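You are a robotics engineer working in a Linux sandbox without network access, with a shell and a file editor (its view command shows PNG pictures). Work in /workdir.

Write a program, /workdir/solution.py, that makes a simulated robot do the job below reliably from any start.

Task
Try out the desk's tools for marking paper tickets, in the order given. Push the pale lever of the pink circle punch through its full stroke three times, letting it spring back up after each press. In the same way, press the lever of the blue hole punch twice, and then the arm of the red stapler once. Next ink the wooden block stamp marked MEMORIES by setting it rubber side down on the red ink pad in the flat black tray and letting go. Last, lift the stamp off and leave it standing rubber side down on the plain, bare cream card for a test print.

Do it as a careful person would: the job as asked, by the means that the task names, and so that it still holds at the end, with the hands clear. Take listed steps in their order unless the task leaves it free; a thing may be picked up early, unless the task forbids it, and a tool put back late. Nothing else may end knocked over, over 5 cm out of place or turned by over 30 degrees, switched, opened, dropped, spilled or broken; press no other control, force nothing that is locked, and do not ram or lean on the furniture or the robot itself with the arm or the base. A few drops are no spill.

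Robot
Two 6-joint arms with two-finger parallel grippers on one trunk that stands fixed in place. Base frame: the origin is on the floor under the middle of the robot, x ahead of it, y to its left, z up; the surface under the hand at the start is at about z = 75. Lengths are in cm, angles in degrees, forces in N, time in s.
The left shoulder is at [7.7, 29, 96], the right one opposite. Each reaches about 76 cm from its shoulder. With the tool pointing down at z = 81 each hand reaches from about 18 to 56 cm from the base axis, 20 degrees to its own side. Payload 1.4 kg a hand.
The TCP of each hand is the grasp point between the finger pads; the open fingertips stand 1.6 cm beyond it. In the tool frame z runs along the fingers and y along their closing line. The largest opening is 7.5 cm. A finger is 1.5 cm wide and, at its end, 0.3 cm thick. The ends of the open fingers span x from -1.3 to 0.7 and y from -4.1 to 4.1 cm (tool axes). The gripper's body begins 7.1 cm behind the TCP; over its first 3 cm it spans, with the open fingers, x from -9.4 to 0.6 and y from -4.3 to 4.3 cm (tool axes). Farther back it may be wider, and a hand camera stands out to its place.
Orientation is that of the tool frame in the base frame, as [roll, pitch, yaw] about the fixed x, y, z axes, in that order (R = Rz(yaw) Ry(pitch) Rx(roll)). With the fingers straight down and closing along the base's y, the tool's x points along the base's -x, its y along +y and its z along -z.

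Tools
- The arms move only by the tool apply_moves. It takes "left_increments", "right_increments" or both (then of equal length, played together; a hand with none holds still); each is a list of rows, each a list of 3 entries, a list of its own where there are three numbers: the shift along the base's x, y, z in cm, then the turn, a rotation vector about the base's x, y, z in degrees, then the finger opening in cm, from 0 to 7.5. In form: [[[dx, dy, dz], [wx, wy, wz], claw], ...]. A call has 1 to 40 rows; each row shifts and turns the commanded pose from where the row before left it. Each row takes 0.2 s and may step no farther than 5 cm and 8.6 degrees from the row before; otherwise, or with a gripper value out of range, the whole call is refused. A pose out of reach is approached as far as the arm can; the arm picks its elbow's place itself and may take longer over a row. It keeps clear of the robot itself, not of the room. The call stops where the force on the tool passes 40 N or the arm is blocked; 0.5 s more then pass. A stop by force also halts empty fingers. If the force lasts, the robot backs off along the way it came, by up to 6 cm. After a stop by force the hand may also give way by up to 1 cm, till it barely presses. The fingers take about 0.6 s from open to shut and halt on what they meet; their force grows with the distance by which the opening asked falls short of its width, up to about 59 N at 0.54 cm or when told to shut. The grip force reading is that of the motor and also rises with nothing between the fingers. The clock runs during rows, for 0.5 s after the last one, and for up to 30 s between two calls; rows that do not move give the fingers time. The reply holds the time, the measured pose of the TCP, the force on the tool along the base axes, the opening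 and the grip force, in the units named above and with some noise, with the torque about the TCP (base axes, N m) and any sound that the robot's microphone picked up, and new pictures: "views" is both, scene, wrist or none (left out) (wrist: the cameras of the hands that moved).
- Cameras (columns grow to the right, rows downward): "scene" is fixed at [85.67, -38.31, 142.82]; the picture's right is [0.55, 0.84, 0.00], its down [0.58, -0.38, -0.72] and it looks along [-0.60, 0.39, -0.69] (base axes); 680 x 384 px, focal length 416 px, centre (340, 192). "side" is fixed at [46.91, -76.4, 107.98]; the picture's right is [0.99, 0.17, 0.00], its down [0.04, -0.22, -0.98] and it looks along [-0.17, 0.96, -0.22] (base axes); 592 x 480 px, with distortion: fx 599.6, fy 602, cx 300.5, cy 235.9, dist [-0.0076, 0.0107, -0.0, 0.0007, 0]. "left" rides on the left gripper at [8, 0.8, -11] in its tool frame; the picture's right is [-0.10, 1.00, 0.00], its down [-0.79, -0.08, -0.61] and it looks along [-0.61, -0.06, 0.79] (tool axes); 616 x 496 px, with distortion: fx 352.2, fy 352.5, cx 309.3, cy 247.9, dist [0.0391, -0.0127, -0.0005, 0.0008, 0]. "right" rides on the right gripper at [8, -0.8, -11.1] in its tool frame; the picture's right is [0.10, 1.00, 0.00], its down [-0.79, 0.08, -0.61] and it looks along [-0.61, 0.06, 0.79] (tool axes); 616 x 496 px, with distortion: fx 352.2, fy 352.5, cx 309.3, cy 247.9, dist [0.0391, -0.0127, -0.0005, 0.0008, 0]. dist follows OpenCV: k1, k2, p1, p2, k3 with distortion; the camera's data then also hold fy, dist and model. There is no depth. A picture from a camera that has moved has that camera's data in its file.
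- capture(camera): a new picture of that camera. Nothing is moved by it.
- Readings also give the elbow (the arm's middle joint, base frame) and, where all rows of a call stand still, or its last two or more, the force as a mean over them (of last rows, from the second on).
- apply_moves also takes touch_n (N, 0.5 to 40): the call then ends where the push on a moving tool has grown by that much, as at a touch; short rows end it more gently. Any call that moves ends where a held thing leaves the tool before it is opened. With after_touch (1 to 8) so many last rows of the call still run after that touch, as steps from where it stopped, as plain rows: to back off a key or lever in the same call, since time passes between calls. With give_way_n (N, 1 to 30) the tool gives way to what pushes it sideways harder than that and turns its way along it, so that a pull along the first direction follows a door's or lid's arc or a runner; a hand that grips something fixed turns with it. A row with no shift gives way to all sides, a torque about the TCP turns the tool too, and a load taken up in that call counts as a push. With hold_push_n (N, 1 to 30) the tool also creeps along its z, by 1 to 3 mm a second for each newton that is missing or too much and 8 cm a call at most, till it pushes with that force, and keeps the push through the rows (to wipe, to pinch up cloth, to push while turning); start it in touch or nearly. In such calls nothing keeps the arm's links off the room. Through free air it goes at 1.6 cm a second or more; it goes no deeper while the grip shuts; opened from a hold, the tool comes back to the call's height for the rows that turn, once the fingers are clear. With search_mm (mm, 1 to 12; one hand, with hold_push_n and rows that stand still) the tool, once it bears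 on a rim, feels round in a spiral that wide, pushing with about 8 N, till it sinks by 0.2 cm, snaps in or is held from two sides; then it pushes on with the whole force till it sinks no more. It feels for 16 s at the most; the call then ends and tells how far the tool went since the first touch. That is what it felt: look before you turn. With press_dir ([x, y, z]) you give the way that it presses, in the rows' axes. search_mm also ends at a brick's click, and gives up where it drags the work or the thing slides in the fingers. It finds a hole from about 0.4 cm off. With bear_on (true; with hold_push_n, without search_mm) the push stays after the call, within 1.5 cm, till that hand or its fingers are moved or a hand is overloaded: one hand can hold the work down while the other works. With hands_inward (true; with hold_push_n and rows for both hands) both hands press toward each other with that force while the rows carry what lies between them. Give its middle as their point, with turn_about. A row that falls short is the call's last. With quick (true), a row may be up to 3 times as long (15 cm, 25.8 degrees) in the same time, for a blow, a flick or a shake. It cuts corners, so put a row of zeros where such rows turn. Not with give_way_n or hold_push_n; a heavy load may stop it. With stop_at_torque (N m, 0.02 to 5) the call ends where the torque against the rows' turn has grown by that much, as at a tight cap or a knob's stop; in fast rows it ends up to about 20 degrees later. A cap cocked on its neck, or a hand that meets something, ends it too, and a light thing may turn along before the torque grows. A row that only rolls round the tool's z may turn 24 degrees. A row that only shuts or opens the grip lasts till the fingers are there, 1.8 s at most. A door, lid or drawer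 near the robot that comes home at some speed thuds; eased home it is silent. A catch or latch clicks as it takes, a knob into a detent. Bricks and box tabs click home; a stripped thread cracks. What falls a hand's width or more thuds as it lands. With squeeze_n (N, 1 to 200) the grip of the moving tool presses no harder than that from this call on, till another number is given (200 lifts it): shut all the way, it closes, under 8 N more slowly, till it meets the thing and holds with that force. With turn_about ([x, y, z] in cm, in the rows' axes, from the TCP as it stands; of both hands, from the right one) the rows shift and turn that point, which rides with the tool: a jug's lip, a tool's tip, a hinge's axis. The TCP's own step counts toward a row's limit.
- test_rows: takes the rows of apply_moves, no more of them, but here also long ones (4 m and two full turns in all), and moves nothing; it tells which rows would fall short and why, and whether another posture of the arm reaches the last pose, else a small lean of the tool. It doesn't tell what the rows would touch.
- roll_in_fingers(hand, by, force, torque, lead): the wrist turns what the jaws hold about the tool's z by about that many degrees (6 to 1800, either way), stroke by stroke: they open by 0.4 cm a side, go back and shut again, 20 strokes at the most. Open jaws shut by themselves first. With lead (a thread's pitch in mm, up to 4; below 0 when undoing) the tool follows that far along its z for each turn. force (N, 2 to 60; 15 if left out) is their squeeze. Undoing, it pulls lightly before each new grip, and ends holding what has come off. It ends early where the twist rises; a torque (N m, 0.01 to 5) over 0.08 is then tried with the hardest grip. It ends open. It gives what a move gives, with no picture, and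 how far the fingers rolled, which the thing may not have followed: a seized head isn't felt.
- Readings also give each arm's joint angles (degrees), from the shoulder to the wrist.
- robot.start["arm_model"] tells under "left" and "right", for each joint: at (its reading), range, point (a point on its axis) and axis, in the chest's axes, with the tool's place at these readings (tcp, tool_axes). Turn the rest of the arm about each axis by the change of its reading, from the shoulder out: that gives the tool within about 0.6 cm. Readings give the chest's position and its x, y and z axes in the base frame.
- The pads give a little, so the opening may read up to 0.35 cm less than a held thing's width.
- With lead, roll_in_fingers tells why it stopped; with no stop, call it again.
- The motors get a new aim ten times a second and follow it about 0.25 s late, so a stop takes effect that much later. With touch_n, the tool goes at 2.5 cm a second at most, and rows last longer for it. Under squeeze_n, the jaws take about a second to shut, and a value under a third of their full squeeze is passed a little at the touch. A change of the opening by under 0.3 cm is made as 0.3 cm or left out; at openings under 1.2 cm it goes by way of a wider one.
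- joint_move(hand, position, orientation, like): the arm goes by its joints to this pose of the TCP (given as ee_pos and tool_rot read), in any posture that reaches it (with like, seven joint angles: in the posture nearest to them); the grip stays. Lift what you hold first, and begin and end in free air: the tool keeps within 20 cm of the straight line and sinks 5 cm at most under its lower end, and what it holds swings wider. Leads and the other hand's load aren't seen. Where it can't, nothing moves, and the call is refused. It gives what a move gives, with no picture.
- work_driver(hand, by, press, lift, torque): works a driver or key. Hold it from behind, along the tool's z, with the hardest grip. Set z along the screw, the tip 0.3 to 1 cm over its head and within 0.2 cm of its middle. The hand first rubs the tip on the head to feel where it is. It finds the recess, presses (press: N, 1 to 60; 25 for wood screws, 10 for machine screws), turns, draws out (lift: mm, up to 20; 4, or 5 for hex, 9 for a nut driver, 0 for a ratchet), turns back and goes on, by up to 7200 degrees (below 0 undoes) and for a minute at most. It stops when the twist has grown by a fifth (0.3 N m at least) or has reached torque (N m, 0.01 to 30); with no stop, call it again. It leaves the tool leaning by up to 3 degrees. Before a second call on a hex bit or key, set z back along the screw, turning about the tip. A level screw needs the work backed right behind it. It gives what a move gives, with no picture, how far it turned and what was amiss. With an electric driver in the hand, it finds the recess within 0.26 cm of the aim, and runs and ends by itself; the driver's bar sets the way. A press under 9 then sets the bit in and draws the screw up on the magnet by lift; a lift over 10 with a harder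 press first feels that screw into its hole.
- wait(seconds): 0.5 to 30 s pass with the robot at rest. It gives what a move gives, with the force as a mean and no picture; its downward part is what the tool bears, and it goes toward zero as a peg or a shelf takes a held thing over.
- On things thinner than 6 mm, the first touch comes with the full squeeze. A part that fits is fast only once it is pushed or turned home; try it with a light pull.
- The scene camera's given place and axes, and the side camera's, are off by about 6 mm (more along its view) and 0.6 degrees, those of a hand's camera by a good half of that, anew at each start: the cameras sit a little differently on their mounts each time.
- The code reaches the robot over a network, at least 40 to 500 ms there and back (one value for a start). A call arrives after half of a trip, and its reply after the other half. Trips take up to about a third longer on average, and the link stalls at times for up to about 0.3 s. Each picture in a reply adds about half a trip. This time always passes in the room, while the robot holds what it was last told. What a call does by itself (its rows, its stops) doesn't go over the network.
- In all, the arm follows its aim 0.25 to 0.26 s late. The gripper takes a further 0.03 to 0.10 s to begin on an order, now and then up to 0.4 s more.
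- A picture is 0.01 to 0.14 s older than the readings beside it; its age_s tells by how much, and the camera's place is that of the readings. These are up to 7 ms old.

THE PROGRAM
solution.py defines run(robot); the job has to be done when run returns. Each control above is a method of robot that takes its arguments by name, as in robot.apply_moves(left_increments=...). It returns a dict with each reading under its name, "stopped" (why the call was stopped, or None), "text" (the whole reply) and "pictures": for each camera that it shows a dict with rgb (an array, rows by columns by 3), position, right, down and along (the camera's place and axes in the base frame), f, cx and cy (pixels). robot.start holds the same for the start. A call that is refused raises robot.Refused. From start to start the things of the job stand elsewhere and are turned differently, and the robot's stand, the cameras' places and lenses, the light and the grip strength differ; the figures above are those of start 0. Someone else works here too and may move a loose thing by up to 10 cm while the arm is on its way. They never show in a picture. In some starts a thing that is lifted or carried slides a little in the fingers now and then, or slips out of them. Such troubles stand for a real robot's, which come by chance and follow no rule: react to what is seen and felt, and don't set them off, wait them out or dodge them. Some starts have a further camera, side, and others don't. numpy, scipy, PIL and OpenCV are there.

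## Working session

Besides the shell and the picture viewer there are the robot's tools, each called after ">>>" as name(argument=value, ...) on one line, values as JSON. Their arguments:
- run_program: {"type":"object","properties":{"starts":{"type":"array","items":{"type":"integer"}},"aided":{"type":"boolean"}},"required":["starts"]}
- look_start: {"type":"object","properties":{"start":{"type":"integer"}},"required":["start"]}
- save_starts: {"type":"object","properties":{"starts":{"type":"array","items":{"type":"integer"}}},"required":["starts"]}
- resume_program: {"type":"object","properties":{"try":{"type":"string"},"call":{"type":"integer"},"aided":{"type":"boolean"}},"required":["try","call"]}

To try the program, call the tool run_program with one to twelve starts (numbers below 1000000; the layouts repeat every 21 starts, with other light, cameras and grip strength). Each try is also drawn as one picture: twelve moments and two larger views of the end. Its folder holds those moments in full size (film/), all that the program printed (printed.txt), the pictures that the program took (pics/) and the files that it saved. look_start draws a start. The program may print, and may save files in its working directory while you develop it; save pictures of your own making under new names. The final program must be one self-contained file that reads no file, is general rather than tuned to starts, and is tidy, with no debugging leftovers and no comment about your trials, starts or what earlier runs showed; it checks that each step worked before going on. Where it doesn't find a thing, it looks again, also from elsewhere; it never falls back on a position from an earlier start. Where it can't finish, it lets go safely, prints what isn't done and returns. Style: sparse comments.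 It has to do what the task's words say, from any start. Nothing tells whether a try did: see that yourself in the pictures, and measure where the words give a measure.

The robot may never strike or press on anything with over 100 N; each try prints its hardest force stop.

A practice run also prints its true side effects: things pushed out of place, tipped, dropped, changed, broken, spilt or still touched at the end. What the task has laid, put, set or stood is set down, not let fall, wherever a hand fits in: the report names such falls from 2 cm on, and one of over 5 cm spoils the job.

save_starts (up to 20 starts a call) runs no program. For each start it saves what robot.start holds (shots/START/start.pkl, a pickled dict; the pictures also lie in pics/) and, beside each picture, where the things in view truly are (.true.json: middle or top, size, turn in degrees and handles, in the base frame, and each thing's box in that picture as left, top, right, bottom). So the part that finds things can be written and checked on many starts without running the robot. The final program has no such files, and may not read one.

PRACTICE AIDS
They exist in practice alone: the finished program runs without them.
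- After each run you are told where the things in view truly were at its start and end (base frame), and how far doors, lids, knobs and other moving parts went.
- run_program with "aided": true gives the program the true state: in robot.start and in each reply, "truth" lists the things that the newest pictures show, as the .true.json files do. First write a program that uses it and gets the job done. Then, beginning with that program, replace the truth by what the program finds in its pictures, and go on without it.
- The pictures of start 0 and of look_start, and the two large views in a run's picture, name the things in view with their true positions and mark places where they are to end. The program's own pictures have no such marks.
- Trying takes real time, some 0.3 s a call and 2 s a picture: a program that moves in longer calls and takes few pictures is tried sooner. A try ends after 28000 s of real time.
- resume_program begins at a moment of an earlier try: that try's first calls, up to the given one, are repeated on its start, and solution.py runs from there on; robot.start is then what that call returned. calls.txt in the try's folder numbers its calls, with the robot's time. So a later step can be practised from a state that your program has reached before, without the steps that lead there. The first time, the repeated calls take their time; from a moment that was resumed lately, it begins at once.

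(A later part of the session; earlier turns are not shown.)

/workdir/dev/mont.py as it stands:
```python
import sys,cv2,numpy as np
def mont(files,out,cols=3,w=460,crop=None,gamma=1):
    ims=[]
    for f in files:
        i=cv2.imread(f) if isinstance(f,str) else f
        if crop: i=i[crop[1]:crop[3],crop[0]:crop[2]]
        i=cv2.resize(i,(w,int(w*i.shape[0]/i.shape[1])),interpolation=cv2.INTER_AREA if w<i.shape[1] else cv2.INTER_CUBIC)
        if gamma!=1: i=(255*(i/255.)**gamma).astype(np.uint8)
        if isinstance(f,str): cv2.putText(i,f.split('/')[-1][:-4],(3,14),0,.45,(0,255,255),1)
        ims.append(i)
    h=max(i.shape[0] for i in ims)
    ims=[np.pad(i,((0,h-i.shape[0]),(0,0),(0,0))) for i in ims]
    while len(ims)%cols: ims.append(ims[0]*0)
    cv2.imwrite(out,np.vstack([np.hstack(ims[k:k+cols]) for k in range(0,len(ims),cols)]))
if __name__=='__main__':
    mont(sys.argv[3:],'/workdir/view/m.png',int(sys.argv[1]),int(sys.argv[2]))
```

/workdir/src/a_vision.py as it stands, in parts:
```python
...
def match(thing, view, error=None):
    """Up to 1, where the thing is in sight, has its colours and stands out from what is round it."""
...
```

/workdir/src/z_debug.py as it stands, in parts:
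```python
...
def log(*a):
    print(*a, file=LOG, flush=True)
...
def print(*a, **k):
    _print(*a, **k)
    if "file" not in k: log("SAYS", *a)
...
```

```bash
cd /workdir; grep -h -c STROKE runs/026_*/log.txt; sed -n '1,/hole punch left\|PRESS hole/p' runs/026_start1008/log.txt | cut -c1-250 | head -80
```

```text
6
6
5
6
6
5
6
6
  #1 t0 views<survey scene   p None F None w None 
SURVEY 3.6s circle punch [42.74 -4.71 75.  ] 177 0.83; hole punch [ 43.73 -22.2   75.  ] 179 0.94; stapler [42.   10.04 75.  ] 90 0.87; ink pad [46.02 26.02 75.  ] 42 0.75; stamp [32.01  9.36 75.  ] 145 0.92; card [ 57.39 -10.88  75.  ] 89 0.95;
PRESS circle punch right head 36 tilt 10
  #2 t6 set_fingers<press r 4 [0. 0. 0.] p [30.84, -13.55, 98.7] F [0.18, 0.11, 0.3] w 0.0 
  #3 t10 travel<park<look_from_afar l 19 [-5.39 28.03  0.  ] p [23.88, 44.9, 98.26] F [3.1, 1.4, 0.5] w 7.5 
  #4 t14 travel<look_from_afar<press r 13 [11.8   7.08  0.  ] p [42.6, -6.7, 99.11] F [-6.0, -3.4, -2.1] w 0.0 
  #5 t17 steer<travel<look_from_afar r 10 [  1.52   1.18 -10.59] p [44.35, -5.38, 88.61] F [-0.4, 0.2, 1.7] w 0.0 
  #7 t0 capture<view<view_past_load right   p None F None w None 
FIT 1 sight circle punch 0.95 [43.03 -4.47 75.  ] yaw -178 pitch 0 err [-0.56  0.69] 0.03
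   off [-0.   -0.    0.03] [-0.56  0.69 -0.01] change 0.5251377534672501
  #8 t20 travel<close_in<press r 6 [-3.84  0.68  0.  ] p [40.28, -4.83, 87.6] F [4.7, 3.2, -0.4] w 0.0 
  #10 t0 capture<view<view_past_load right   p None F None w None 
FIT 2 sight circle punch 0.95 [43.07 -4.37 75.  ] yaw -178 pitch 0 err [-0.26  0.24] -0.08
   off [-0.   -0.   -0.04] [-0.82  0.92 -0.01] change 0.1324763542196408
  #11 t23 steer<press r 4 [ 0.26  0.23 -2.53] p [40.67, -4.47, 85.74] F [1.3, 0.4, 0.7] w 0.0 
  #12 t24 steer<press r 2 [-0.13 -0.13 -0.67] p [40.65, -4.49, 85.48] F [0.4, -0.6, 2.0] w 0.0 
  #13 t26 lower<lower<stroke r 5 [ 0.  0. -1.] p [40.7, -4.5, 84.47] F [1.42, 0.68, 1.99] w 0.0 
  #14 t28 lower<lower<stroke r 5 [ 0.  0. -1.] p [40.72, -4.48, 84.01] F [-0.81, -0.61, 3.03] w 0.0 
  #15 t29 lower<lower<stroke r 5 [ 0.  0. -1.] p [40.5, -4.49, 83.1] F [-1.93, -1.5, 4.32] w 0.0 
  #16 t31 lower<lower<stroke r 5 [ 0.  0. -1.] p [40.42, -4.47, 82.45] F [-1.37, -1.4, 6.27] w 0.0 
  #17 t34 lower<lower<stroke r 9 [ 0.  0. -1.] p [40.38, -4.47, 82.27] F [-3.83, -3.57, 9.52] w 0.0 
  #18 t36 lower<lower<stroke r 9 [ 0.  0. -1.] p [40.39, -4.46, 82.11] F [-1.25, -1.18, 13.74] w 0.0 
  #19 t38 lower<lower<stroke r 7 [ 0.   0.  -0.7] p [40.39, -4.51, 81.96] F [-2.73, -2.01, 16.43] w 0.0 
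  #20 t40 lower<lower<stroke r 7 [ 0.   0.  -0.7] p [40.44, -4.52, 82.38] F [0.0, -0.45, 20.04] w 0.99 heard: thud stops so far: 1, the hardest at 40 N stopped in row 7 (right hand): the force on the tool passed its limit at 40 N (the readings are fr
  #21 t42 steer<press r 6 [ 0.1  -0.08  4.99] p [40.42, -4.7, 85.89] F [-0.5, -0.5, -1.7] w 0.0 stops so far: 1, the hardest at 40 N
  #22 t43 steer<press r 3 [0.12 0.1  1.48] p [40.52, -4.6, 87.37] F [-1.6, -1.3, -2.8] w 0.0 stops so far: 1, the hardest at 40 N
  #23 t44 travel<close_in<press r 3 [0.02 0.   0.  ] p [40.67, -4.46, 87.66] F [7.5, 5.3, -0.2] w 0.0 stops so far: 1, the hardest at 40 N
  #25 t0 capture<view<view_past_load right   p None F None w None 
FIT 3 sight circle punch 0.95 [43.13 -4.37 75.  ] yaw -179 pitch 0 err [0.15 0.16] -0.06
   off [-0.   -0.   -0.11] [-0.67  1.08 -0.01] change 0.07739206725795823
  #26 t48 steer<press r 4 [-0.07 -0.13 -2.54] p [40.67, -4.54, 85.98] F [-0.4, 0.0, 1.3] w 0.0 stops so far: 1, the hardest at 40 N
  #27 t49 steer<press r 2 [-0.06 -0.05 -0.85] p [40.43, -4.66, 85.11] F [-3.2, -2.8, -0.4] w 0.0 stops so far: 1, the hardest at 40 N
  #28 t50 lower<lower<stroke r 5 [ 0.  0. -1.] p [40.77, -4.52, 84.51] F [0.54, 0.51, 1.84] w 0.0 stops so far: 1, the hardest at 40 N
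  #29 t52 lower<lower<stroke r 5 [ 0.  0. -1.] p [40.6, -4.51, 83.76] F [-2.97, -1.98, 3.21] w 0.0 stops so far: 1, the hardest at 40 N
  #30 t54 lower<lower<stroke r 5 [ 0.  0. -1.] p [40.47, -4.55, 82.95] F [-1.92, -1.07, 4.64] w 0.0 stops so far: 1, the hardest at 40 N
  #31 t56 lower<lower<stroke r 9 [ 0.  0. -1.] p [40.4, -4.55, 82.08] F [0.32, 0.48, 5.01] w 0.0 stops so far: 1, the hardest at 40 N
  #32 t59 lower<lower<stroke r 9 [ 0.  0. -1.] p [40.41, -4.57, 81.79] F [-0.49, -0.09, 8.0] w 0.0 heard: thud stops so far: 1, the hardest at 40 N
  #33 t61 lower<lower<stroke r 9 [ 0.  0. -1.] p [40.34, -4.49, 81.77] F [-0.62, -0.7, 12.5] w 0.0 stops so far: 1, the hardest at 40 N
  #34 t64 lower<lower<stroke r 9 [ 0.  0. -1.] p [40.4, -4.55, 81.68] F [-1.08, -0.65, 17.06] w 0.0 stops so far: 1, the hardest at 40 N
  #35 t66 lower<lower<stroke r 7 [ 0.   0.  -0.7] p [40.42, -4.58, 81.64] F [-2.66, -1.1, 19.39] w 0.0 stops so far: 1, the hardest at 40 N
  #36 t68 lower<lower<stroke r 7 [ 0.   0.  -0.7] p [40.4, -4.57, 81.62] F [-2.99, -2.04, 22.31] w 0.0 stops so far: 1, the hardest at 40 N
  #37 t70 lower<lower<stroke r 7 [ 0.   0.  -0.7] p [40.4, -4.53, 81.52] F [-4.08, -3.18, 25.41] w 0.0 stops so far: 1, the hardest at 40 N
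  #38 t72 lower<lower<stroke r 7 [ 0.   0.  -0.7] p [40.41, -4.54, 81.49] F [-2.81, -1.97, 28.18] w 0.0 stops so far: 1, the hardest at 40 N
  #39 t74 lower<lower<stroke r 7 [ 0.   0.  -0.7] p [40.35, -4.5, 81.34] F [-5.43, -4.29, 30.54] w 0.0 stops so far: 1, the hardest at 40 N
STROKE sunk 0.34 force 30.5 pushed 10.5 firm 0
  #40 t76 lower<lower<stroke r 9 [ 0.   0.  10.5] p [40.49, -4.72, 84.41] F [0.35, 0.35, -2.01] w 0.0 stops so far: 1, the hardest at 40 N
SAYS Trying again: the circle punch did not go through its stroke.
  #41 t78 steer<rise<draw_back r 5 [0. 0. 4.] p [40.35, -4.8, 87.95] F [0.1, 0.1, -1.6] w 0.0 stops so far: 1, the hardest at 40 N
  #42 t86 travel<park<draw_back r 34 [-16.73 -39.98   9.16] p [24.31, -44.66, 98.08] F [2.8, -1.1, 1.5] w 0.0 stops so far: 1, the hardest at 40 N
PRESS circle punch right head 36 tilt 10
  #43 t93 travel<look_from_afar<press r 32 [19.57 39.3   0.  ] p [43.46, -5.37, 98.44] F [-1.7, -0.4, 0.3] w 0.0 stops so far: 1, the hardest at 40 N
  #44 t96 steer<travel<look_from_afar r 10 [ 1.05  0.42 -9.81] p [44.43, -5.05, 88.51] F [1.7, 0.0, 0.2] w 0.0 stops so far: 1, the hardest at 40 N
  #46 t0 capture<view<view_past_load right   p None F None w None 
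FIT 4 sight circle punch 0.95 [43.21 -4.56 75.  ] yaw -179 pitch 0 err [ 0.12 -0.28] 0.08
   off [-0.   -0.   -0.03] [-0.55  0.81 -0.01] change 0.22221949660828344
  #47 t99 travel<close_in<press r 5 [-3.73  0.28  0.  ] p [40.71, -4.72, 87.81] F [4.3, 2.1, 0.3] w 0.0 stops so far: 1, the hardest at 40 N
  #49 t0 capture<view<view_past_load right   p None F None w None 
FIT 5 sight circle punch 0.94 [43.12 -4.36 75.  ] yaw -179 pitch 0 err [-0.13  0.19] -0.05
   off [-0.   -0.   -0.08] [-0.68  1.   -0.01] change 0.21876369193919776
  #50 t102 steer<press r 4 [-0.1   0.15 -2.7 ] p [40.79, -4.55, 85.74] F [1.4, 1.0, 1.0] w 0.0 stops so far: 1, the hardest at 40 N
  #51 t103 steer<press r 2 [-0.19 -0.02 -0.63] p [40.54, -4.46, 85.29] F [-2.2, -1.0, 1.5] w 0.0 stops so far: 1, the hardest at 40 N
  #52 t105 lower<lower<stroke r 5 [ 0.  0. -1.] p [40.76, -4.35, 84.58] F [0.03, 0.06, 2.0] w 0.0 stops so far: 1, the hardest at 40 N
  #53 t106 lower<lower<stroke r 5 [ 0.  0. -1.] p [40.72, -4.36, 83.86] F [0.63, 0.52, 3.37] w 0.0 stops so far: 1, the hardest at 40 N
  #54 t108 lower<lower<stroke r 5 [ 0.  0. -1.] p [40.56, -4.41, 83.11] F [-0.44, -0.02, 4.29] w 0.0 stops so far: 1, the hardest at 40 N
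  #55 t110 lower<lower<stroke r 5 [ 0.  0. -1.] p [40.49, -4.45, 82.25] F [-0.57, -0.26, 5.15] w 0.0 stops so far: 1, the hardest at 40 N
  #56 t112 lower<lower<stroke r 9 [ 0.  0. -1.] p [40.41, -4.36, 81.81] F [-0.69, -0.62, 7.68] w 0.0 heard: thud stops so far: 1, the hardest at 40 N
  #57 t115 lower<lower<stroke r 9 [ 0.  0. -1.] p [40.42, -4.38, 81.74] F [-1.0, -0.8, 12.5] w 0.0 stops so far: 1, the hardest at 40 N
  #58 t117 lower<lower<stroke r 9 [ 0.  0. -1.] p [40.44, -4.41, 81.71] F [-1.27, -0.65, 16.37] w 0.0 stops so far: 1, the hardest at 40 N
  #59 t119 lower<lower<stroke r 7 [ 0.   0.  -0.7] p [40.44, -4.39, 81.67] F [-1.19, -0.81, 18.91] w 0.0 stops so far: 1, the hardest at 40 N
  #60 t121 lower<lower<stroke r 7 [ 0.   0.  -0.7] p [40.44, -4.38, 81.61] F [-1.72, -1.31, 22.68] w 0.0 stops so far: 1, the hardest at 40 N
  #61 t123 lower<lower<stroke r 7 [ 0.   0.  -0.7] p [40.45, -4.39, 81.56] F [-2.76, -1.98, 25.25] w 0.0 stops so far: 1, the hardest at 40 N
STROKE sunk 0.10 force 25.2 pushed 9.1 firm 5
  #62 t126 lower<lower<stroke r 9 [0.  0.  9.1] p [40.35, -4.63, 84.38] F [-1.48, -1.35, -1.78] w 0.0 stops so far: 1, the hardest at 40 N
  #63 t127 steer<press r 4 [0.25 0.06 3.03] p [40.47, -4.57, 87.23] F [-1.1, 0.1, -2.0] w 0.0 stops so far: 1, the hardest at 40 N
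  #64 t129 travel<close_in<press r 3 [ 0.13 -0.    0.18] p [40.57, -4.56, 87.46] F [1.0, 1.2, -0.9] w 0.0 stops so far: 1, the hardest at 40 N
  #66 t0 capture<view<view_past_load right   p None F None w None 
FIT 6 sight circle punch 0.95 [43.28 -4.48 75.  ] yaw -179 pitch 0 err [-0.11 -0.09] -0.03
   off [-0.   -0.   -0.11] [-0.79  0.91 -0.02] change 0.1870121695541453
  #67 t132 steer<press r 3 [ 0.18 -0.13 -2.34] p [41.24, -4.32, 86.57] F [-0.5, -0.1, 1.5] w 0.0 stops so far: 1, the hardest at 40 N
  #68 t133 steer<press r 3 [-0.48 -0.37 -1.44] p [40.83, -4.76, 85.05] F [-3.0, -1.8, 1.1] w 0.0 stops so far: 1, the hardest at 40 N
```

```bash
cd /workdir; python3 dev/mont.py 3 500 runs/026_start1011/fit10.jpg runs/026_start1011/fit11.jpg runs/026_start1011/fit12.jpg; grep -E "^FIT|   off" runs/026_start1011/log.txt | head -24 | cut -c1-130
```

```text
FIT 1 sight circle punch 0.96 [48.15 -5.13 75.  ] yaw 180 pitch -0 err [ 0.29 -1.82] 0.14
   off [-0.   -0.    0.14] [ 0.29 -1.82  0.  ] change 0.3058055182197958
FIT 2 sight circle punch 0.95 [47.98 -5.03 75.  ] yaw 180 pitch -0 err [-0.49  0.1 ] -0.20
   off [-0.   -0.   -0.05] [-0.21 -1.72  0.01] change 0.29273080710038485
FIT 3 sight circle punch 0.95 [48.09 -5.02 75.  ] yaw 180 pitch -0 err [0.27 0.04] -0.01
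   off [-0.   -0.   -0.06] [ 0.06 -1.68  0.  ] change 0.11287829135307323
FIT 4 sight circle punch 0.95 [48.15 -5.13 75.  ] yaw 179 pitch -0 err [-0.08  0.14] -0.00
   off [-0.   -0.   -0.07] [-0.02 -1.54  0.  ] change 0.16091798591664302
FIT 5 sight hole punch 0.92 [ 49.09 -22.09  75.  ] yaw 179 pitch 0 err [0.42 0.22] 0.06
   off [-0. -0. -0.] [ 0.4  -1.32  0.  ] change 0.22993818333293742
FIT 6 sight hole punch 0.94 [ 49.03 -22.08  75.  ] yaw 179 pitch 0 err [-0.27  0.21] 0.09
   off [ 0.   -0.    0.09] [ 0.13 -1.11  0.  ] change 0.0986642982537124
FIT 7 sight hole punch 0.94 [ 49.07 -22.03  75.  ] yaw 180 pitch 0 err [ 0.02 -0.06] -0.02
   off [-0.   -0.    0.07] [ 0.15 -1.17  0.  ] change 0.060464962841230346
FIT 8 sight stapler 0.95 [47.03 10.45 75.  ] yaw 92 pitch 0 err [-1.42 -3.47] -0.03
   off [ 0.   -0.   -0.03] [-1.42 -3.47 -0.01] change 0.1757012056641972
FIT 9 sight stapler 0.95 [47.24 10.35 75.  ] yaw 92 pitch 0 err [-0.61 -0.48] -0.13
   off [-0.   -0.   -0.16] [-2.04 -3.95  0.  ] change 0.2526489339323019
FIT 10 sight stamp 0.96 [38.84 16.77 75.  ] yaw -27 pitch -0 err [ 0.58 -1.06] 0.65
   off [-0.    0.    0.49] [-1.45 -5.01 -0.03] change 1.166940308162598
FIT 11 sight stamp* 0.83 [39.16 16.53 75.  ] yaw -26 pitch 0 err [0.5  0.57] 1.04
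   off [-0.    0.    1.53] [-0.96 -4.44 -0.05] change 1.1100452770698517
FIT 12 sight stamp* 0.85 [39.07 16.39 75.  ] yaw -27 pitch 0 err [0.19 0.08] -0.08
   off [-0.    0.01  1.45] [-0.76 -4.36 -0.05] change 0.18536334265537902
```

View /workdir/view/m.png

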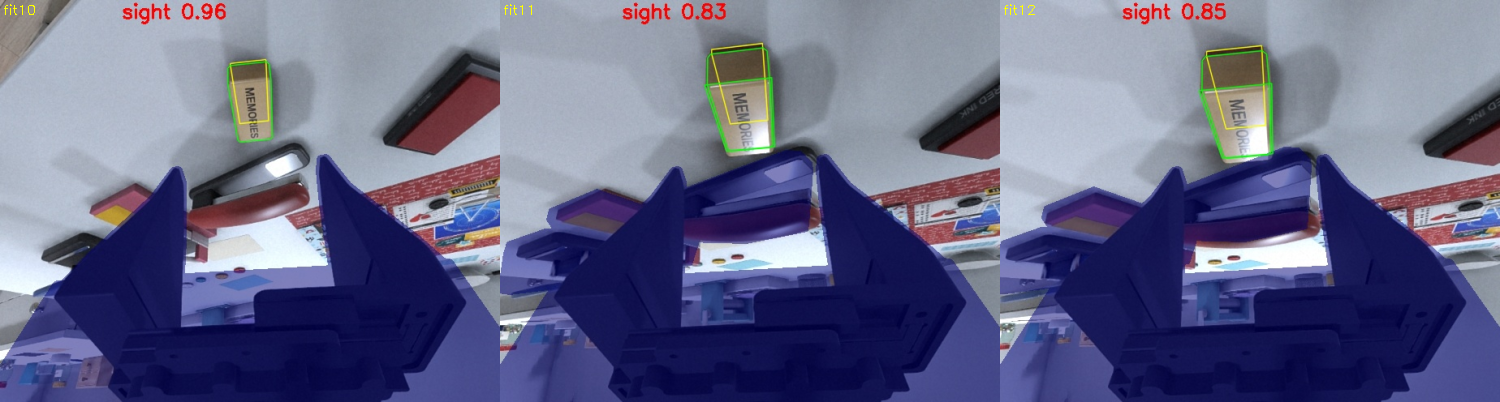

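```bash
cd /workdir; cat > dev/t_offz.py <<'EOF'
import re,glob,sys
for r in sorted(sum((glob.glob('/workdir/runs/'+p) for p in sys.argv[1:]),[])):
    out=[];name=None;side='?'
    for l in open(r+'/log.txt'):
        m=re.match(r'  #\d+ t0 capture\S* (left|right)',l)
        if m: side=m[1][0]
        if l.startswith('FIT'):
            w=l.split();name=w[2][0]+':'+w[3][:3]+('*' if '*' in w[3] else '')
        elif l.startswith('   off'):
            z=float(re.findall(r'-?\d+\.\d*',l)[2]);out.append('%s%s %.1f'%(side,name[1:] if name else '',z))
        elif l.startswith('DOWN'): out.append('<D %s>'%l.split()[2])
        elif l.startswith('CLOSE'): out.append('<C Fz %s>'%re.findall(r'-?\d+\.\d*',l)[-2])
        elif l.startswith('FIT') or l.startswith('    grip'): pass
        if l.startswith('    grip'): out.append('g%.1f'%float(re.findall(r'-?\d+\.\d*',l)[2]))
    # compress tools
    s=' '.join(out);s=re.sub(r'([lr]):(cir|hol) (-?\d\.\d)( \1:\2 (-?\d\.\d))*',lambda m:'%s:%s %s..%s'%(m[1],m[2],m[3],m[5]),s)
    print(r.split('/')[-1],s,'\n')
EOF
python3 dev/t_offz.py '026_*' '018_*'
```

```text
018_start101 r:cir 0.1..0.0 r:hol 0.1..0.2 l:sta -0.3 l:sta -0.3 l:sta 0.1 l:sta 0.1 <C Fz 2.9> g2.4 l:ink -0.4 l:ink -0.0 g2.2 <D 0.24> l:sta 0.2 l:sta 0.2 l:sta* 0.3 <C Fz 2.1> g2.0 g2.0 r:sta 0.3 r:sta 0.1 <C Fz 2.1> g2.1 r:car -0.0 r:car 0.0 g2.2 <D -0.80> r:sta* 0.0 

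018_start202 r:cir -0.1..-0.3 r:hol -0.3..-0.2 l:sta -0.3 l:sta -0.4 l:sta -0.1 l:sta 0.0 <C Fz 3.5> g2.5 l:ink -0.1 l:ink -0.2 g3.2 g3.2 l:ink -0.3 l:ink -0.3 g3.1 <D -0.15> l:sta 0.0 l:sta 0.2 l:sta 0.3 <C Fz 0.6> g1.7 l:car -0.4 l:car -0.4 g2.1 <D -0.01> l:sta* -0.5 

018_start303 r:cir 0.1..0.0 r:hol 0.1..0.2 l:sta -0.3 l:sta -0.4 l:sta 0.1 l:sta 0.2 <C Fz 2.1> g2.3 l:ink 0.1 l:ink 0.2 g2.4 <D 0.10> l:sta 0.1 l:sta 0.1 l:sta 0.2 <C Fz 1.4> g2.1 l:car -0.5 l:car -0.6 g2.5 <D -0.24> l:sta -0.7 

018_start404 r:cir -0.1..-0.1 r:hol -0.0..-0.0 l:sta -0.2 l:sta -0.4 l:sta -0.1 l:sta 0.0 <C Fz 2.7> g2.3 l:ink 0.0 l:ink -0.3 g2.3 <D -0.40> l:sta 0.1 r:sta -0.4 r:sta -0.2 <C Fz 2.0> g1.8 r:car -0.2 r:car -0.1 g1.8 <D -0.51> r:sta* -0.1 

018_start47 r:cir 0.1..-0.1 r:hol 0.0..0.1 l:sta -0.3 l:sta -0.4 l:sta -0.0 l:sta -0.0 l:sta -0.0 <C Fz 0.9> g2.4 l:ink -0.1 l:ink -0.4 g2.5 <D -0.47> l:sta 0.0 r:sta -0.4 r:sta* -0.2 <C Fz 1.5> g2.0 r:car -0.1 r:car -0.0 g2.1 <D -0.40> r:sta* -0.1 

018_start505 r:cir -0.1..-0.1 r:hol -0.1..-0.0 l:sta -0.5 l:sta -0.6 l:sta 0.3 l:sta 0.3 <C Fz 1.5> g3.8 l:ink -0.2 l:ink -0.4 g3.7 <D -0.13> l:sta -0.1 l:sta -0.4 l:sta -0.3 <C Fz 2.3> g2.1 l:car -0.8 l:car -0.9 g2.3 <D -0.39> l:sta* -1.1 

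026_start1008 r:cir 0.0..-0.1 r:hol -0.1..-0.1 l:sta -0.2 l:sta -0.3 l:sta -0.1 l:sta 0.0 l:sta 0.2 l:sta 0.1 l:sta 0.2 <C Fz 3.0> g2.3 l:ink 0.1 l:ink 0.4 g2.7 g3.0 l:ink 0.1 l:ink 0.5 g2.9 <D -0.52> l:sta 0.2 r:sta* -0.6 r:sta* -0.7 <C Fz 0.9> g1.6 r:car -0.4 r:car -0.3 g1.5 <D 0.25> r:sta -0.4 

026_start1010 r:cir 0.1..0.1 r:hol 0.1..0.1 l:sta -0.1 l:sta -0.2 l:sta -0.0 l:sta -0.1 <C Fz 1.1> g2.4 l:ink 0.1 l:ink 0.3 g2.4 <D 0.14> l:sta 0.2 l:sta 0.7 l:sta* 1.1 <C Fz 2.1> g2.0 g2.0 r:sta 0.3 r:sta 0.3 <C Fz 0.7> g2.5 r:car 0.3 r:car 0.4 g2.6 <D -1.20> r:sta 0.2 

026_start1011 r:cir 0.1..-0.1 r:hol -0.0..0.1 l:sta -0.0 l:sta -0.2 l:sta 0.5 l:sta* 1.5 l:sta* 1.4 <C Fz 0.7> l:sta 1.4 

026_start1013 r:cir 0.2..0.0 r:hol 0.1..0.2 l:sta 0.0 l:sta -0.1 l:sta 0.3 l:sta 0.4 <C Fz 1.3> g2.2 l:ink 0.1 l:ink 0.0 g2.3 <D -0.52> l:sta 0.2 r:sta -0.3 r:sta -0.2 <C Fz 0.5> g2.1 r:car 0.0 r:car -0.1 g2.1 <D -0.26> r:sta* 0.1 

026_start1014 l:cir 0.2..-0.1 r:hol -0.1..0.0 l:sta -0.1 l:sta -0.2 l:sta -0.3 l:sta 0.3 l:sta 0.2 <C Fz 1.2> g2.3 l:ink 0.2 l:ink 0.2 g2.4 <D -0.01> l:sta 0.2 l:sta 0.4 l:sta 0.4 <C Fz 1.8> g2.0 g2.0 r:sta 0.1 r:sta -0.6 <C Fz 0.9> g2.3 r:car -0.4 r:car -0.4 g2.3 <D -1.18> r:sta* -0.5 

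026_start1023 r:cir 0.1..-0.0 r:hol -0.1..0.1 l:sta -0.4 l:sta -0.5 l:sta 0.1 l:sta 0.2 <C Fz 1.7> g2.3 l:ink -0.6 l:ink -0.3 g2.4 <D -0.06> l:sta -0.1 l:sta 0.0 l:sta* 0.3 <C Fz 2.0> g1.8 g1.8 r:sta 0.2 r:sta -0.5 <C Fz 1.6> g2.2 r:car -0.4 r:car -0.6 g2.2 <D -0.86> r:sta -0.4 

026_start1025 r:cir 0.1..-0.1 r:hol 0.0..0.2 l:sta -0.4 l:sta -0.5 l:sta -0.0 l:sta -0.0 <C Fz 2.6> g2.2 l:ink -0.2 l:ink -0.1 g2.1 <D -0.08> l:sta -0.0 l:sta 0.0 l:sta* 0.2 <C Fz 1.6> g2.0 g2.0 r:sta 0.2 r:sta -0.2 <C Fz 0.7> g2.4 r:car -0.1 r:car -0.1 g2.4 <D -1.03> r:sta -0.1 

026_start1026 r:cir 0.1..-0.0 r:hol 0.1..0.1 l:sta -0.4 l:sta -0.4 l:sta 0.2 l:sta 0.3 <C Fz 1.5> g2.1 l:ink 0.3 l:ink 0.4 g2.0 <D 0.19> l:sta 0.2 r:sta* -0.1 r:sta* -0.2 <C Fz 1.1> g2.3 r:car -0.2 r:car -0.3 g2.4 <D -0.09> r:sta -0.3 
```

```bash
cd /workdir; sed -n '1,/PRESS hole/p' runs/026_start1023/log.txt | sed 's/stops so far.*40 N//' | cut -c1-150 | head -36; ls runs/026_start1023/film; python3 dev/mont.py 4 400 runs/026_start1023/fit0[1-4].jpg
```

```text
  #1 t0 views<survey scene   p None F None w None 
SURVEY 4.3s circle punch [ 46.85 -11.42  75.  ] -179 0.85; hole punch [ 48.07 -28.62  75.  ] -180 0.91; stapler [45.78  3.79 75.  ] 90 0.89; ink pad [
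PRESS circle punch right head 26 tilt 10
  #2 t7 set_fingers<press r 4 [0. 0. 0.] p [27.43, -44.92, 98.19] F [0.28, -0.19, -0.09] w 0.0 
  #3 t12 travel<park<look_from_afar l 20 [-6.66 30.48  0.  ] p [23.63, 44.9, 98.31] F [2.4, 1.1, 0.1] w 7.5 
  #4 t18 travel<look_from_afar<press r 30 [18.91 32.75  0.  ] p [46.37, -12.18, 98.54] F [-11.4, -5.6, -5.7] w 0.0 
  #5 t21 steer<travel<look_from_afar r 10 [ 1.34  0.62 -9.98] p [47.78, -11.54, 88.86] F [0.5, 0.2, 3.0] w 0.0 
  #7 t0 capture<view<view_past_load right   p None F None w None 
FIT 1 sight circle punch 0.95 [48.02 -9.89 75.  ] yaw -177 pitch -0 err [-1.82 -0.64] 0.14
   off [-0.01 -0.01  0.14] [-1.82 -0.64 -0.  ] change 1.9758916969605849
  #8 t24 travel<close_in<press r 4 [-2.29  1.43  0.  ] p [45.41, -10.24, 87.75] F [6.0, 2.4, 0.4] w 0.0 
  #10 t0 capture<view<view_past_load right   p None F None w None 
FIT 2 sight circle punch 0.94 [ 48.04 -10.09  75.  ] yaw -177 pitch -0 err [-1.82  0.03] -0.15
   off [-0.01 -0.01 -0.01] [-3.63 -0.61  0.01] change 0.26735853561919026
  #11 t28 steer<press r 4 [ 0.09 -0.09 -2.72] p [45.49, -10.19, 85.07] F [5.1, 3.3, 0.3] w 0.0 
  #12 t29 lower<lower<stroke r 5 [ 0.  0. -1.] p [45.47, -10.2, 84.35] F [3.87, 2.1, 0.46] w 0.0 
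  #13 t31 lower<lower<stroke r 5 [ 0.  0. -1.] p [45.59, -10.15, 83.99] F [0.62, 0.13, 2.45] w 0.0 
  #14 t33 lower<lower<stroke r 5 [ 0.  0. -1.] p [45.53, -10.16, 83.54] F [-0.5, 0.14, 3.77] w 0.0 
  #15 t34 lower<lower<stroke r 5 [ 0.  0. -1.] p [45.38, -10.16, 82.83] F [-0.72, -0.49, 5.05] w 0.0 
  #16 t37 lower<lower<stroke r 9 [ 0.  0. -1.] p [45.31, -10.15, 82.29] F [-0.7, 0.0, 7.41] w 0.0 
  #17 t40 lower<lower<stroke r 9 [ 0.  0. -1.] p [45.32, -10.15, 82.16] F [-1.5, -0.6, 10.6] w 0.0 
  #18 t42 lower<lower<stroke r 9 [ 0.  0. -1.] p [45.31, -10.15, 82.01] F [-2.18, -0.87, 13.62] w 0.0 
  #19 t44 lower<lower<stroke r 7 [ 0.   0.  -0.7] p [45.28, -10.16, 81.85] F [-0.99, -0.71, 16.75] w 0.0 
  #20 t46 lower<lower<stroke r 7 [ 0.   0.  -0.7] p [45.27, -10.12, 81.74] F [-3.61, -1.99, 18.28] w 0.0 
  #21 t47 lower<lower<stroke r 7 [ 0.   0.  -0.7] p [45.23, -10.06, 82.15] F [2.3, 1.6, 2.4] w 0.0 heard: thud  (the readings are from after the stop)
  #22 t49 steer<press r 6 [ 0.26 -0.27  5.18] p [45.32, -10.39, 85.85] F [-0.7, -0.9, -1.0] w 0.0 
  #23 t50 steer<press r 3 [0.17 0.06 1.48] p [45.53, -10.29, 87.32] F [-1.5, -1.3, -2.9] w 0.0 
  #24 t52 travel<close_in<press r 3 [-0.03 -0.04  0.01] p [45.54, -10.29, 87.37] F [-0.7, -0.6, -2.2] w 0.0 
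  #26 t0 capture<view<view_past_load right   p None F None w None 
FIT 3 sight circle punch 0.93 [ 48.1  -10.23  75.  ] yaw -178 pitch -0 err [-0.03  0.23] -0.02
   off [-0.01 -0.01 -0.02] [-3.67 -0.39  0.01] change 0.08842550073998819
  #27 t55 steer<press r 3 [-0.02 -0.12 -2.33] p [45.67, -10.3, 85.75] F [2.9, 3.2, 1.0] w 0.0 
  #28 t56 steer<press r 2 [-0.12 -0.12 -0.7 ] p [45.62, -10.42, 85.42] F [-2.0, -0.3, 0.1] w 0.0 
  #29 t58 lower<lower<stroke r 5 [ 0.  0. -1.] p [45.73, -10.31, 84.92] F [0.14, 0.34, 2.15] w 0.0 
  #30 t60 lower<lower<stroke r 5 [ 0.  0. -1.] p [45.73, -10.36, 84.0] F [-1.13, -0.31, 2.59] w 0.0 
  #31 t61 lower<lower<stroke r 5 [ 0.  0. -1.] p [45.68, -10.36, 83.4] F [-1.28, -0.1, 4.41] w 0.0 
00_0s.png
01_24s.png
02_44s.png
03_68s.png
04_94s.png
05_119s.png
06_140s.png
07_174s.png
08_223s.png
09_278s.png
10_333s.png
11_410s.png
```

View /workdir/view/m.png

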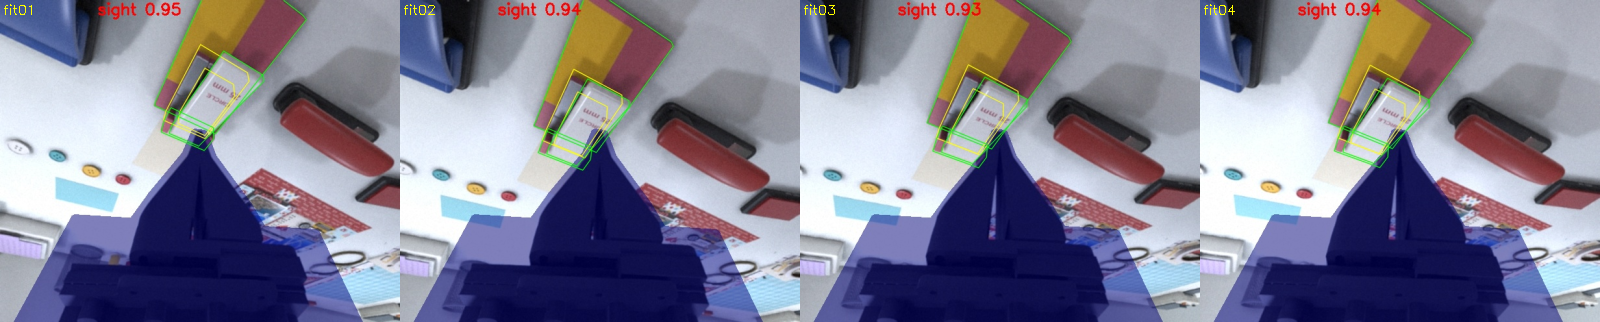

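```bash
cd /workdir; python3 - <<'EOF'
import cv2,glob,numpy as np
fs=sorted(glob.glob('runs/026_start1023/film/*.png'))
im=[cv2.imread(f) for f in fs];print(im[0].shape)
EOF
python3 dev/mont.py 3 520 runs/026_start1023/film/0[4-9]*.png runs/026_start1023/film/1*.png; awk '/^AHEAD/{on=1} on' runs/026_start1023/log.txt | grep -E "^(MEET|CLOSE|DOWN|GRIP)|travel" | sed 's/stops so far.*40 N//' | cut -c1-150
```

```text
(400, 640, 3)
GRIP 0.1s left [0.   0.   2.25] head -25 tilt -0 w3 direct 0.01 handing inf
  #115 t227 travel<look_from_afar<pick l 14 [-10.79  23.58   0.96] p [36.35, 32.08, 87.87] F [3.2, -1.1, -0.8] w 7.48 
GRIP 0.0s left [0.   0.   2.25] head -26 tilt -0 w3 direct 0.01 handing inf
  #118 t230 travel<close_in<pick l 3 [0.23 1.29 0.  ] p [36.44, 33.41, 88.15] F [-4.6, -1.2, -1.8] w 7.48 
  #119 t232 steer<travel<close_in l 8 [ 0.13 -0.05 -7.53] p [36.91, 33.35, 80.93] F [-1.5, 0.0, 1.5] w 7.48 
CLOSE left grip [0.   0.   2.25] head 0 tilt -0 F [0.3, -0.2, 1.7] w 2.92
  #128 t247 travel<look_from_afar<put l 17 [15.46 -8.16  7.32] p [51.64, 25.42, 87.29] F [-7.9, 1.9, -2.0] w 2.92 
  #131 t250 travel<close_in<put l 5 [0.73 0.76 0.  ] p [52.4, 25.99, 87.39] F [-8.3, 0.9, -0.4] w 2.92 
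  #132 t252 steer<travel<close_in l 5 [-0.02  0.19 -4.4 ] p [52.48, 26.08, 83.32] F [-0.2, -1.0, 1.1] w 2.92 
DOWN miss -0.06 head -76 tilt -2 room [4.08] leeway 4.2
  #148 t273 travel<look_from_afar<stand_stamp l 5 [-0.62 -0.57  4.73] p [51.8, 25.9, 89.0] F [8.2, -0.5, 1.4] w 7.5 
GRIP 0.5s left [-2.1  0.   2.1] head -75 tilt 55 w3 direct 4.61 handing 1.11
  #151 t278 travel<look_from_afar<pick l 7 [-0.33  3.58  0.  ] p [51.37, 29.15, 89.01] F [6.3, -0.4, 1.4] w 7.5 
  #152 t279 steer<travel<look_from_afar l 2 [ 0.1   0.32 -1.01] p [51.62, 29.41, 88.71] F [0.9, -1.0, 0.5] w 7.5 
GRIP 0.5s left [-2.1  0.   2.1] head -74 tilt 55 w3 direct 4.34 handing 1.00
  #155 t284 travel<close_in<pick l 10 [ 0.57 -1.43  0.  ] p [52.18, 27.95, 88.1] F [4.6, 0.8, 0.6] w 7.5 
  #156 t286 steer<travel<close_in l 6 [ 0.01  0.04 -5.93] p [52.42, 28.07, 83.22] F [-2.8, -1.5, 2.0] w 7.5 
  #157 t287 steer<travel<close_in l 2 [-0.23 -0.08 -1.05] p [52.04, 27.99, 82.02] F [-2.9, -2.1, 1.3] w 7.5 
CLOSE left grip [-2.1  0.   2.1] head 0 tilt 55 F [-0.5, -0.9, 2.0] w 2.92
MEET 0.9s [34.  3. 79.] -90.00000000000001
  #172 t314 travel<hand_over<stand_stamp r 40 [10.26 34.65  0.  ] p [34.23, -10.42, 97.72] F [-5.4, -3.5, -3.4] w 7.46 
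  #173 t315 travel<hand_over<stand_stamp r 2 [-0.41  1.15  0.  ] p [33.76, -9.35, 97.68] F [-2.7, -2.0, -2.6] w 7.46 
  #174 t318 steer<travel<hand_over r 9 [ 0.25  0.36 -8.75] p [34.37, -8.77, 89.34] F [0.8, 0.6, 1.5] w 7.46 
  #175 t323 travel<hand_over<stand_stamp l 25 [-17.61 -22.62   4.5 ] p [34.76, 5.23, 86.42] F [4.3, -0.4, -0.5] w 2.92 
  #176 t324 steer<travel<hand_over l 2 [-0.66 -0.26  0.  ] p [34.04, 4.93, 86.46] F [2.6, -0.4, -1.1] w 2.92 
  #177 t327 steer<travel<hand_over l 6 [ 0.06  0.04 -5.97] p [34.17, 4.81, 81.09] F [-1.7, 0.1, 1.5] w 2.9 
CLOSE right grip [2.2 0.  2.1] head -180 tilt 59 F [1.6, -0.7, 1.6] w 2.92
  #192 t353 travel<park<look_from_afar l 39 [-10.37  34.93  12.86] p [24.05, 44.72, 96.98] F [2.7, 1.0, 0.0] w 7.46 
  #193 t359 travel<look_from_afar<put r 26 [ 26.48 -18.85   7.96] p [60.74, -16.18, 89.77] F [0.4, -0.1, 0.0] w 2.92 
  #194 t361 steer<travel<look_from_afar r 7 [-0.   -0.3  -6.26] p [60.66, -16.38, 83.95] F [-2.1, 0.6, 1.6] w 2.92 
  #197 t365 travel<close_in<put r 6 [2.02 4.9  0.  ] p [62.94, -11.95, 83.69] F [2.9, 0.0, 2.0] w 2.92 
  #198 t366 steer<travel<close_in r 3 [-0.27  0.47 -1.81] p [62.73, -11.53, 82.06] F [2.4, 0.5, 0.3] w 2.92 
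DOWN miss -0.86 head 74 tilt 52 room [1.66] leeway 3.1
  #218 t393 travel<look_from_afar<stand_stamp r 6 [-1.49 -3.97  2.14] p [61.87, -15.02, 85.99] F [-6.8, -0.4, -1.5] w 6.19 
  #219 t394 steer<travel<look_from_afar r 3 [-0.32 -0.23 -1.26] p [61.76, -15.14, 85.35] F [2.0, 0.3, 0.1] w 6.19 
  #223 t409 travel<park<draw_back r 40 [-37.47 -29.64   8.84] p [24.29, -45.18, 97.58] F [0.2, -1.2, -0.6] w 6.19 
  #224 t410 travel<park<draw_back r 1 [0. 0. 0.] p [24.26, -45.22, 97.58] F [2.27, -2.15, 0.89] w 6.19 
```

View /workdir/view/m.png

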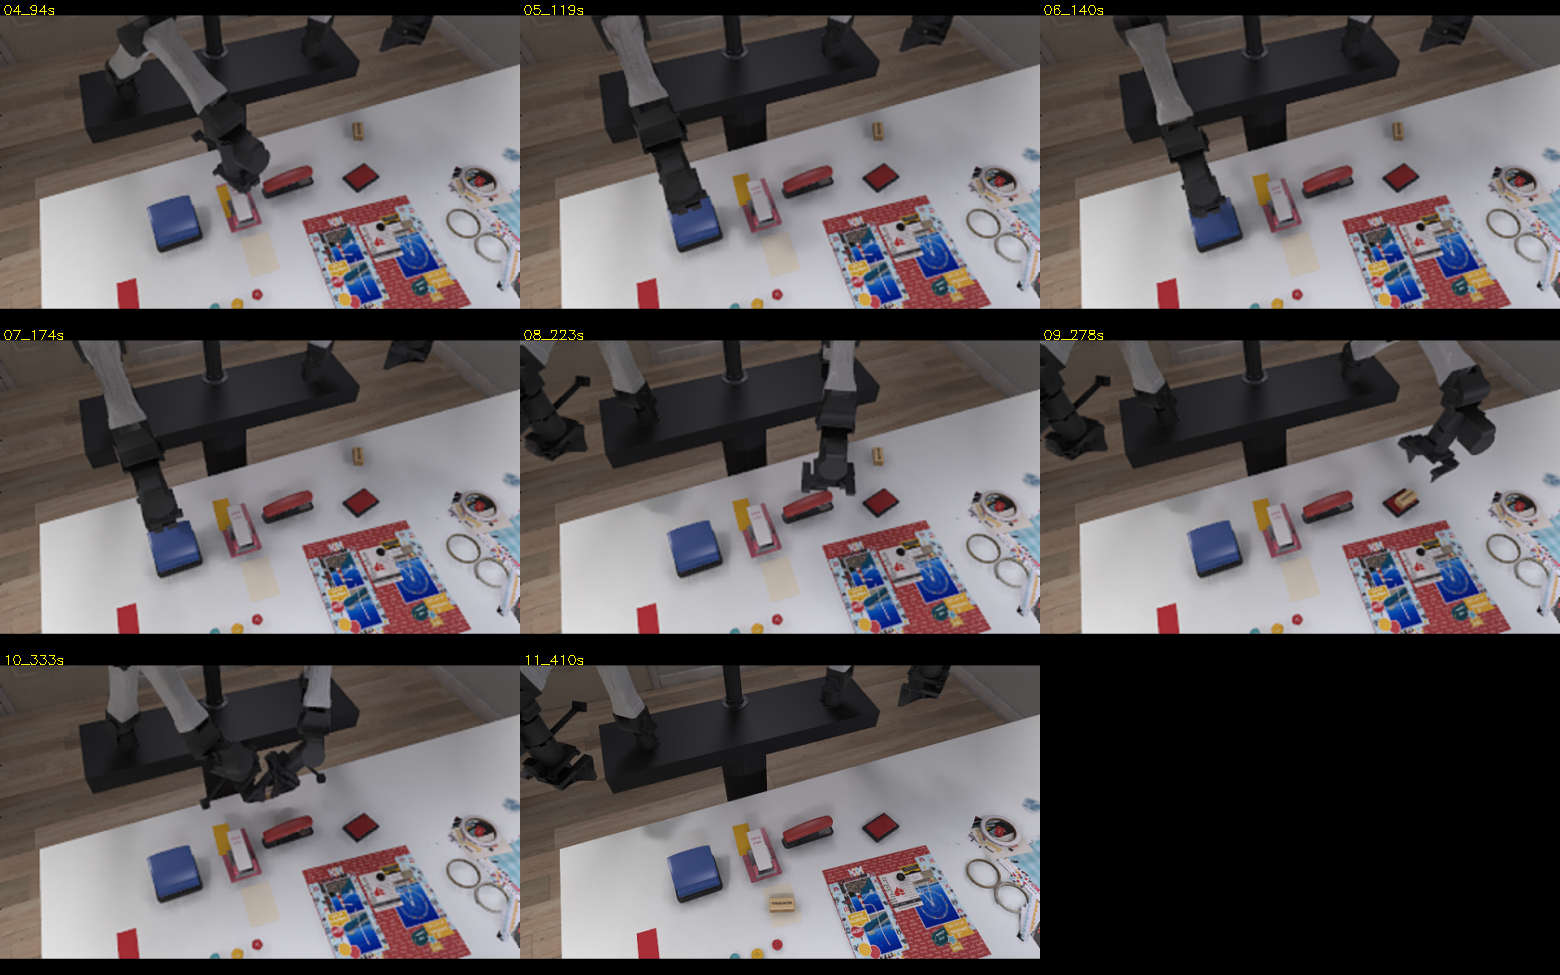

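```bash
cd /workdir; python3 - <<'EOF'
import cv2,glob,numpy as np
fs=sorted(glob.glob('runs/026_start1023/film/*.png'))[:6]
cv2.imwrite('view/m.png',np.hstack([cv2.resize(cv2.imread(f)[200:330,240:350],None,fx=2.3,fy=2.3,interpolation=cv2.INTER_CUBIC) for f in fs]))
EOF
sed -n '1,/PRESS hole/p' runs/026_start1023/log.txt | sed 's/stops so far.*40 N//' | cut -c1-120 | grep -E "heard|STROKE|FIT"; grep -ho "card strip middle [^;]*" runs/0[01]*/*.txt | head -3; ls runs/026_start1023 | grep -v fit
```

```text
FIT 1 sight circle punch 0.95 [48.02 -9.89 75.  ] yaw -177 pitch -0 err [-1.82 -0.64] 0.14
FIT 2 sight circle punch 0.94 [ 48.04 -10.09  75.  ] yaw -177 pitch -0 err [-1.82  0.03] -0.15
  #21 t47 lower<lower<stroke r 7 [ 0.   0.  -0.7] p [45.23, -10.06, 82.15] F [2.3, 1.6, 2.4] w 0.0 heard: thud  (the rea
FIT 3 sight circle punch 0.93 [ 48.1  -10.23  75.  ] yaw -178 pitch -0 err [-0.03  0.23] -0.02
  #33 t65 lower<lower<stroke r 9 [ 0.  0. -1.] p [45.47, -10.37, 81.76] F [-2.25, -0.83, 5.96] w 0.0 heard: thud 
STROKE sunk 0.14 force 25.7 pushed 9.8 firm 6
FIT 4 sight circle punch 0.94 [ 48.12 -10.16  75.  ] yaw -178 pitch -0 err [ 0.31 -0.13] 0.02
  #51 t99 lower<lower<stroke r 9 [ 0.  0. -1.] p [45.33, -10.4, 81.68] F [-0.54, -0.44, 9.03] w 0.0 heard: thud 
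STROKE sunk 0.15 force 24.8 pushed 9.1 firm 5
calls.txt
film
film.png
log.txt
pics
printed.txt
solution.py
```

View /workdir/view/m.png

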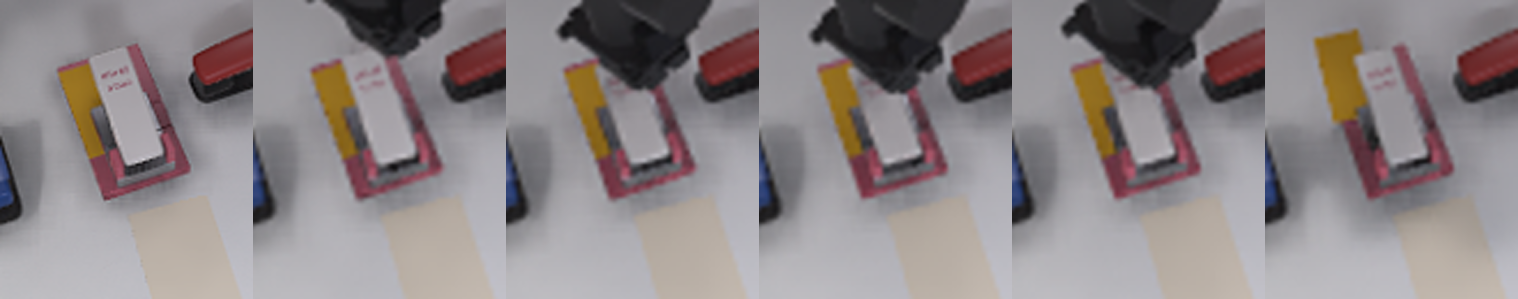

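```bash
cd /workdir; python3 - <<'EOF'
import cv2,glob,numpy as np,os
for r in sorted(glob.glob('runs/0*')):
    fs=sorted(glob.glob(r+'/film/*.png'))
    if len(fs)<12 or not os.path.exists(r+'/log.txt') or 'STROKE' not in open(r+'/log.txt').read(): continue
    c=[]
    for f in (fs[0],fs[-1]):
        im=cv2.imread(f);h=cv2.cvtColor(im,cv2.COLOR_BGR2HSV)
        m=((h[...,0]>=15)&(h[...,0]<=26)&(h[...,1]>170)&(h[...,2]>80)).astype(np.uint8);m[:,380:]=0;m[330:]=0;m[:150]=0
        n,l,st,ce=cv2.connectedComponentsWithStats(m)
        if n<2: c.append((np.zeros(2),0));continue
        k=1+np.argmax(st[1:,4]);c.append((ce[k],st[k,4]))
    print(r[5:],np.round(c[1][0]-c[0][0],1),c[0][1],c[1][1],end=' | ')
EOF
echo; sed -n '/FIT 4 /,/PRESS hole/p' runs/026_start1023/log.txt | sed 's/stops so far.*40 N//' | cut -c1-140
```

```text
007_start4 [ 0.2 -0.1] 619 616 | 008_start0 [0.4 0.1] 482 484 | 008_start4 [ 0.2 -0.1] 619 617 | 010_start1 [0.2 0.2] 509 509 | 010_start12 [ 0.3 -0.1] 377 375 | 010_start15 [-9.6 -1.5] 48 62 | 010_start2 [-0.5  1. ] 60 56 | 010_start20 [0.  0.3] 85 88 | 010_start6 [ 0.7 -0.8] 160 130 | 018_start101 [ 0.3 -0. ] 496 489 | 018_start202 [ 0.4 -0.2] 566 561 | 018_start303 [-0.2  0.4] 142 142 | 018_start404 [0.3 0.3] 436 441 | 018_start47 [ 0.4 -0.3] 63 61 | 018_start505 [-0.2  0.2] 166 168 | 026_start1008 [ 0.5 -0. ] 637 640 | 026_start1010 [0.2 0.1] 339 336 | 026_start1011 [0.2 0.3] 135 129 | 026_start1013 [0.  0.5] 264 268 | 026_start1014 [0.9 0.1] 321 321 | 026_start1023 [ -3.  -13.5] 374 557 | 026_start1025 [ 0.4 -0.1] 733 735 | 026_start1026 [0.3 0. ] 501 502 | 
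FIT 4 sight circle punch 0.94 [ 48.12 -10.16  75.  ] yaw -178 pitch -0 err [ 0.31 -0.13] 0.02
   off [-0.01 -0.01 -0.01] [-3.36 -0.52  0.01] change 0.08216877983889184
  #45 t87 steer<press r 3 [ 0.01  0.12 -2.37] p [46.03, -10.15, 86.4] F [1.7, -0.4, 1.7] w 0.0 
  #46 t89 steer<press r 3 [-0.45 -0.2  -1.37] p [45.58, -10.37, 85.11] F [-1.6, -1.8, 0.5] w 0.0 
  #47 t90 lower<lower<stroke r 5 [ 0.  0. -1.] p [45.63, -10.36, 84.27] F [0.24, -0.15, 2.24] w 0.0 
  #48 t92 lower<lower<stroke r 5 [ 0.  0. -1.] p [45.54, -10.34, 83.65] F [-1.08, -0.46, 3.95] w 0.0 
  #49 t94 lower<lower<stroke r 5 [ 0.  0. -1.] p [45.42, -10.38, 82.8] F [-2.25, -0.84, 4.78] w 0.0 
  #50 t96 lower<lower<stroke r 9 [ 0.  0. -1.] p [45.32, -10.36, 82.01] F [-0.3, -0.23, 5.5] w 0.0 
  #51 t99 lower<lower<stroke r 9 [ 0.  0. -1.] p [45.33, -10.4, 81.68] F [-0.54, -0.44, 9.03] w 0.0 heard: thud 
  #52 t102 lower<lower<stroke r 9 [ 0.  0. -1.] p [45.33, -10.41, 81.63] F [1.61, 0.19, 12.9] w 0.0 
  #53 t104 lower<lower<stroke r 9 [ 0.  0. -1.] p [45.34, -10.37, 81.58] F [0.21, -0.2, 17.21] w 0.0 
  #54 t106 lower<lower<stroke r 7 [ 0.   0.  -0.7] p [45.35, -10.39, 81.54] F [-0.42, -0.65, 20.09] w 0.0 
  #55 t108 lower<lower<stroke r 7 [ 0.   0.  -0.7] p [45.34, -10.38, 81.47] F [-1.53, -1.07, 22.28] w 0.0 
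  #56 t110 lower<lower<stroke r 7 [ 0.   0.  -0.7] p [45.36, -10.38, 81.43] F [-2.72, -1.45, 24.79] w 0.0 
STROKE sunk 0.15 force 24.8 pushed 9.1 firm 5
  #57 t113 lower<lower<stroke r 9 [0.  0.  9.1] p [45.45, -10.5, 84.14] F [1.37, 0.79, -1.3] w 0.0 
  #58 t114 steer<press r 4 [0.13 0.15 3.19] p [45.28, -10.52, 86.93] F [-0.2, 1.0, -1.7] w 0.0 
PRESS hole punch right head 4 tilt 10
```

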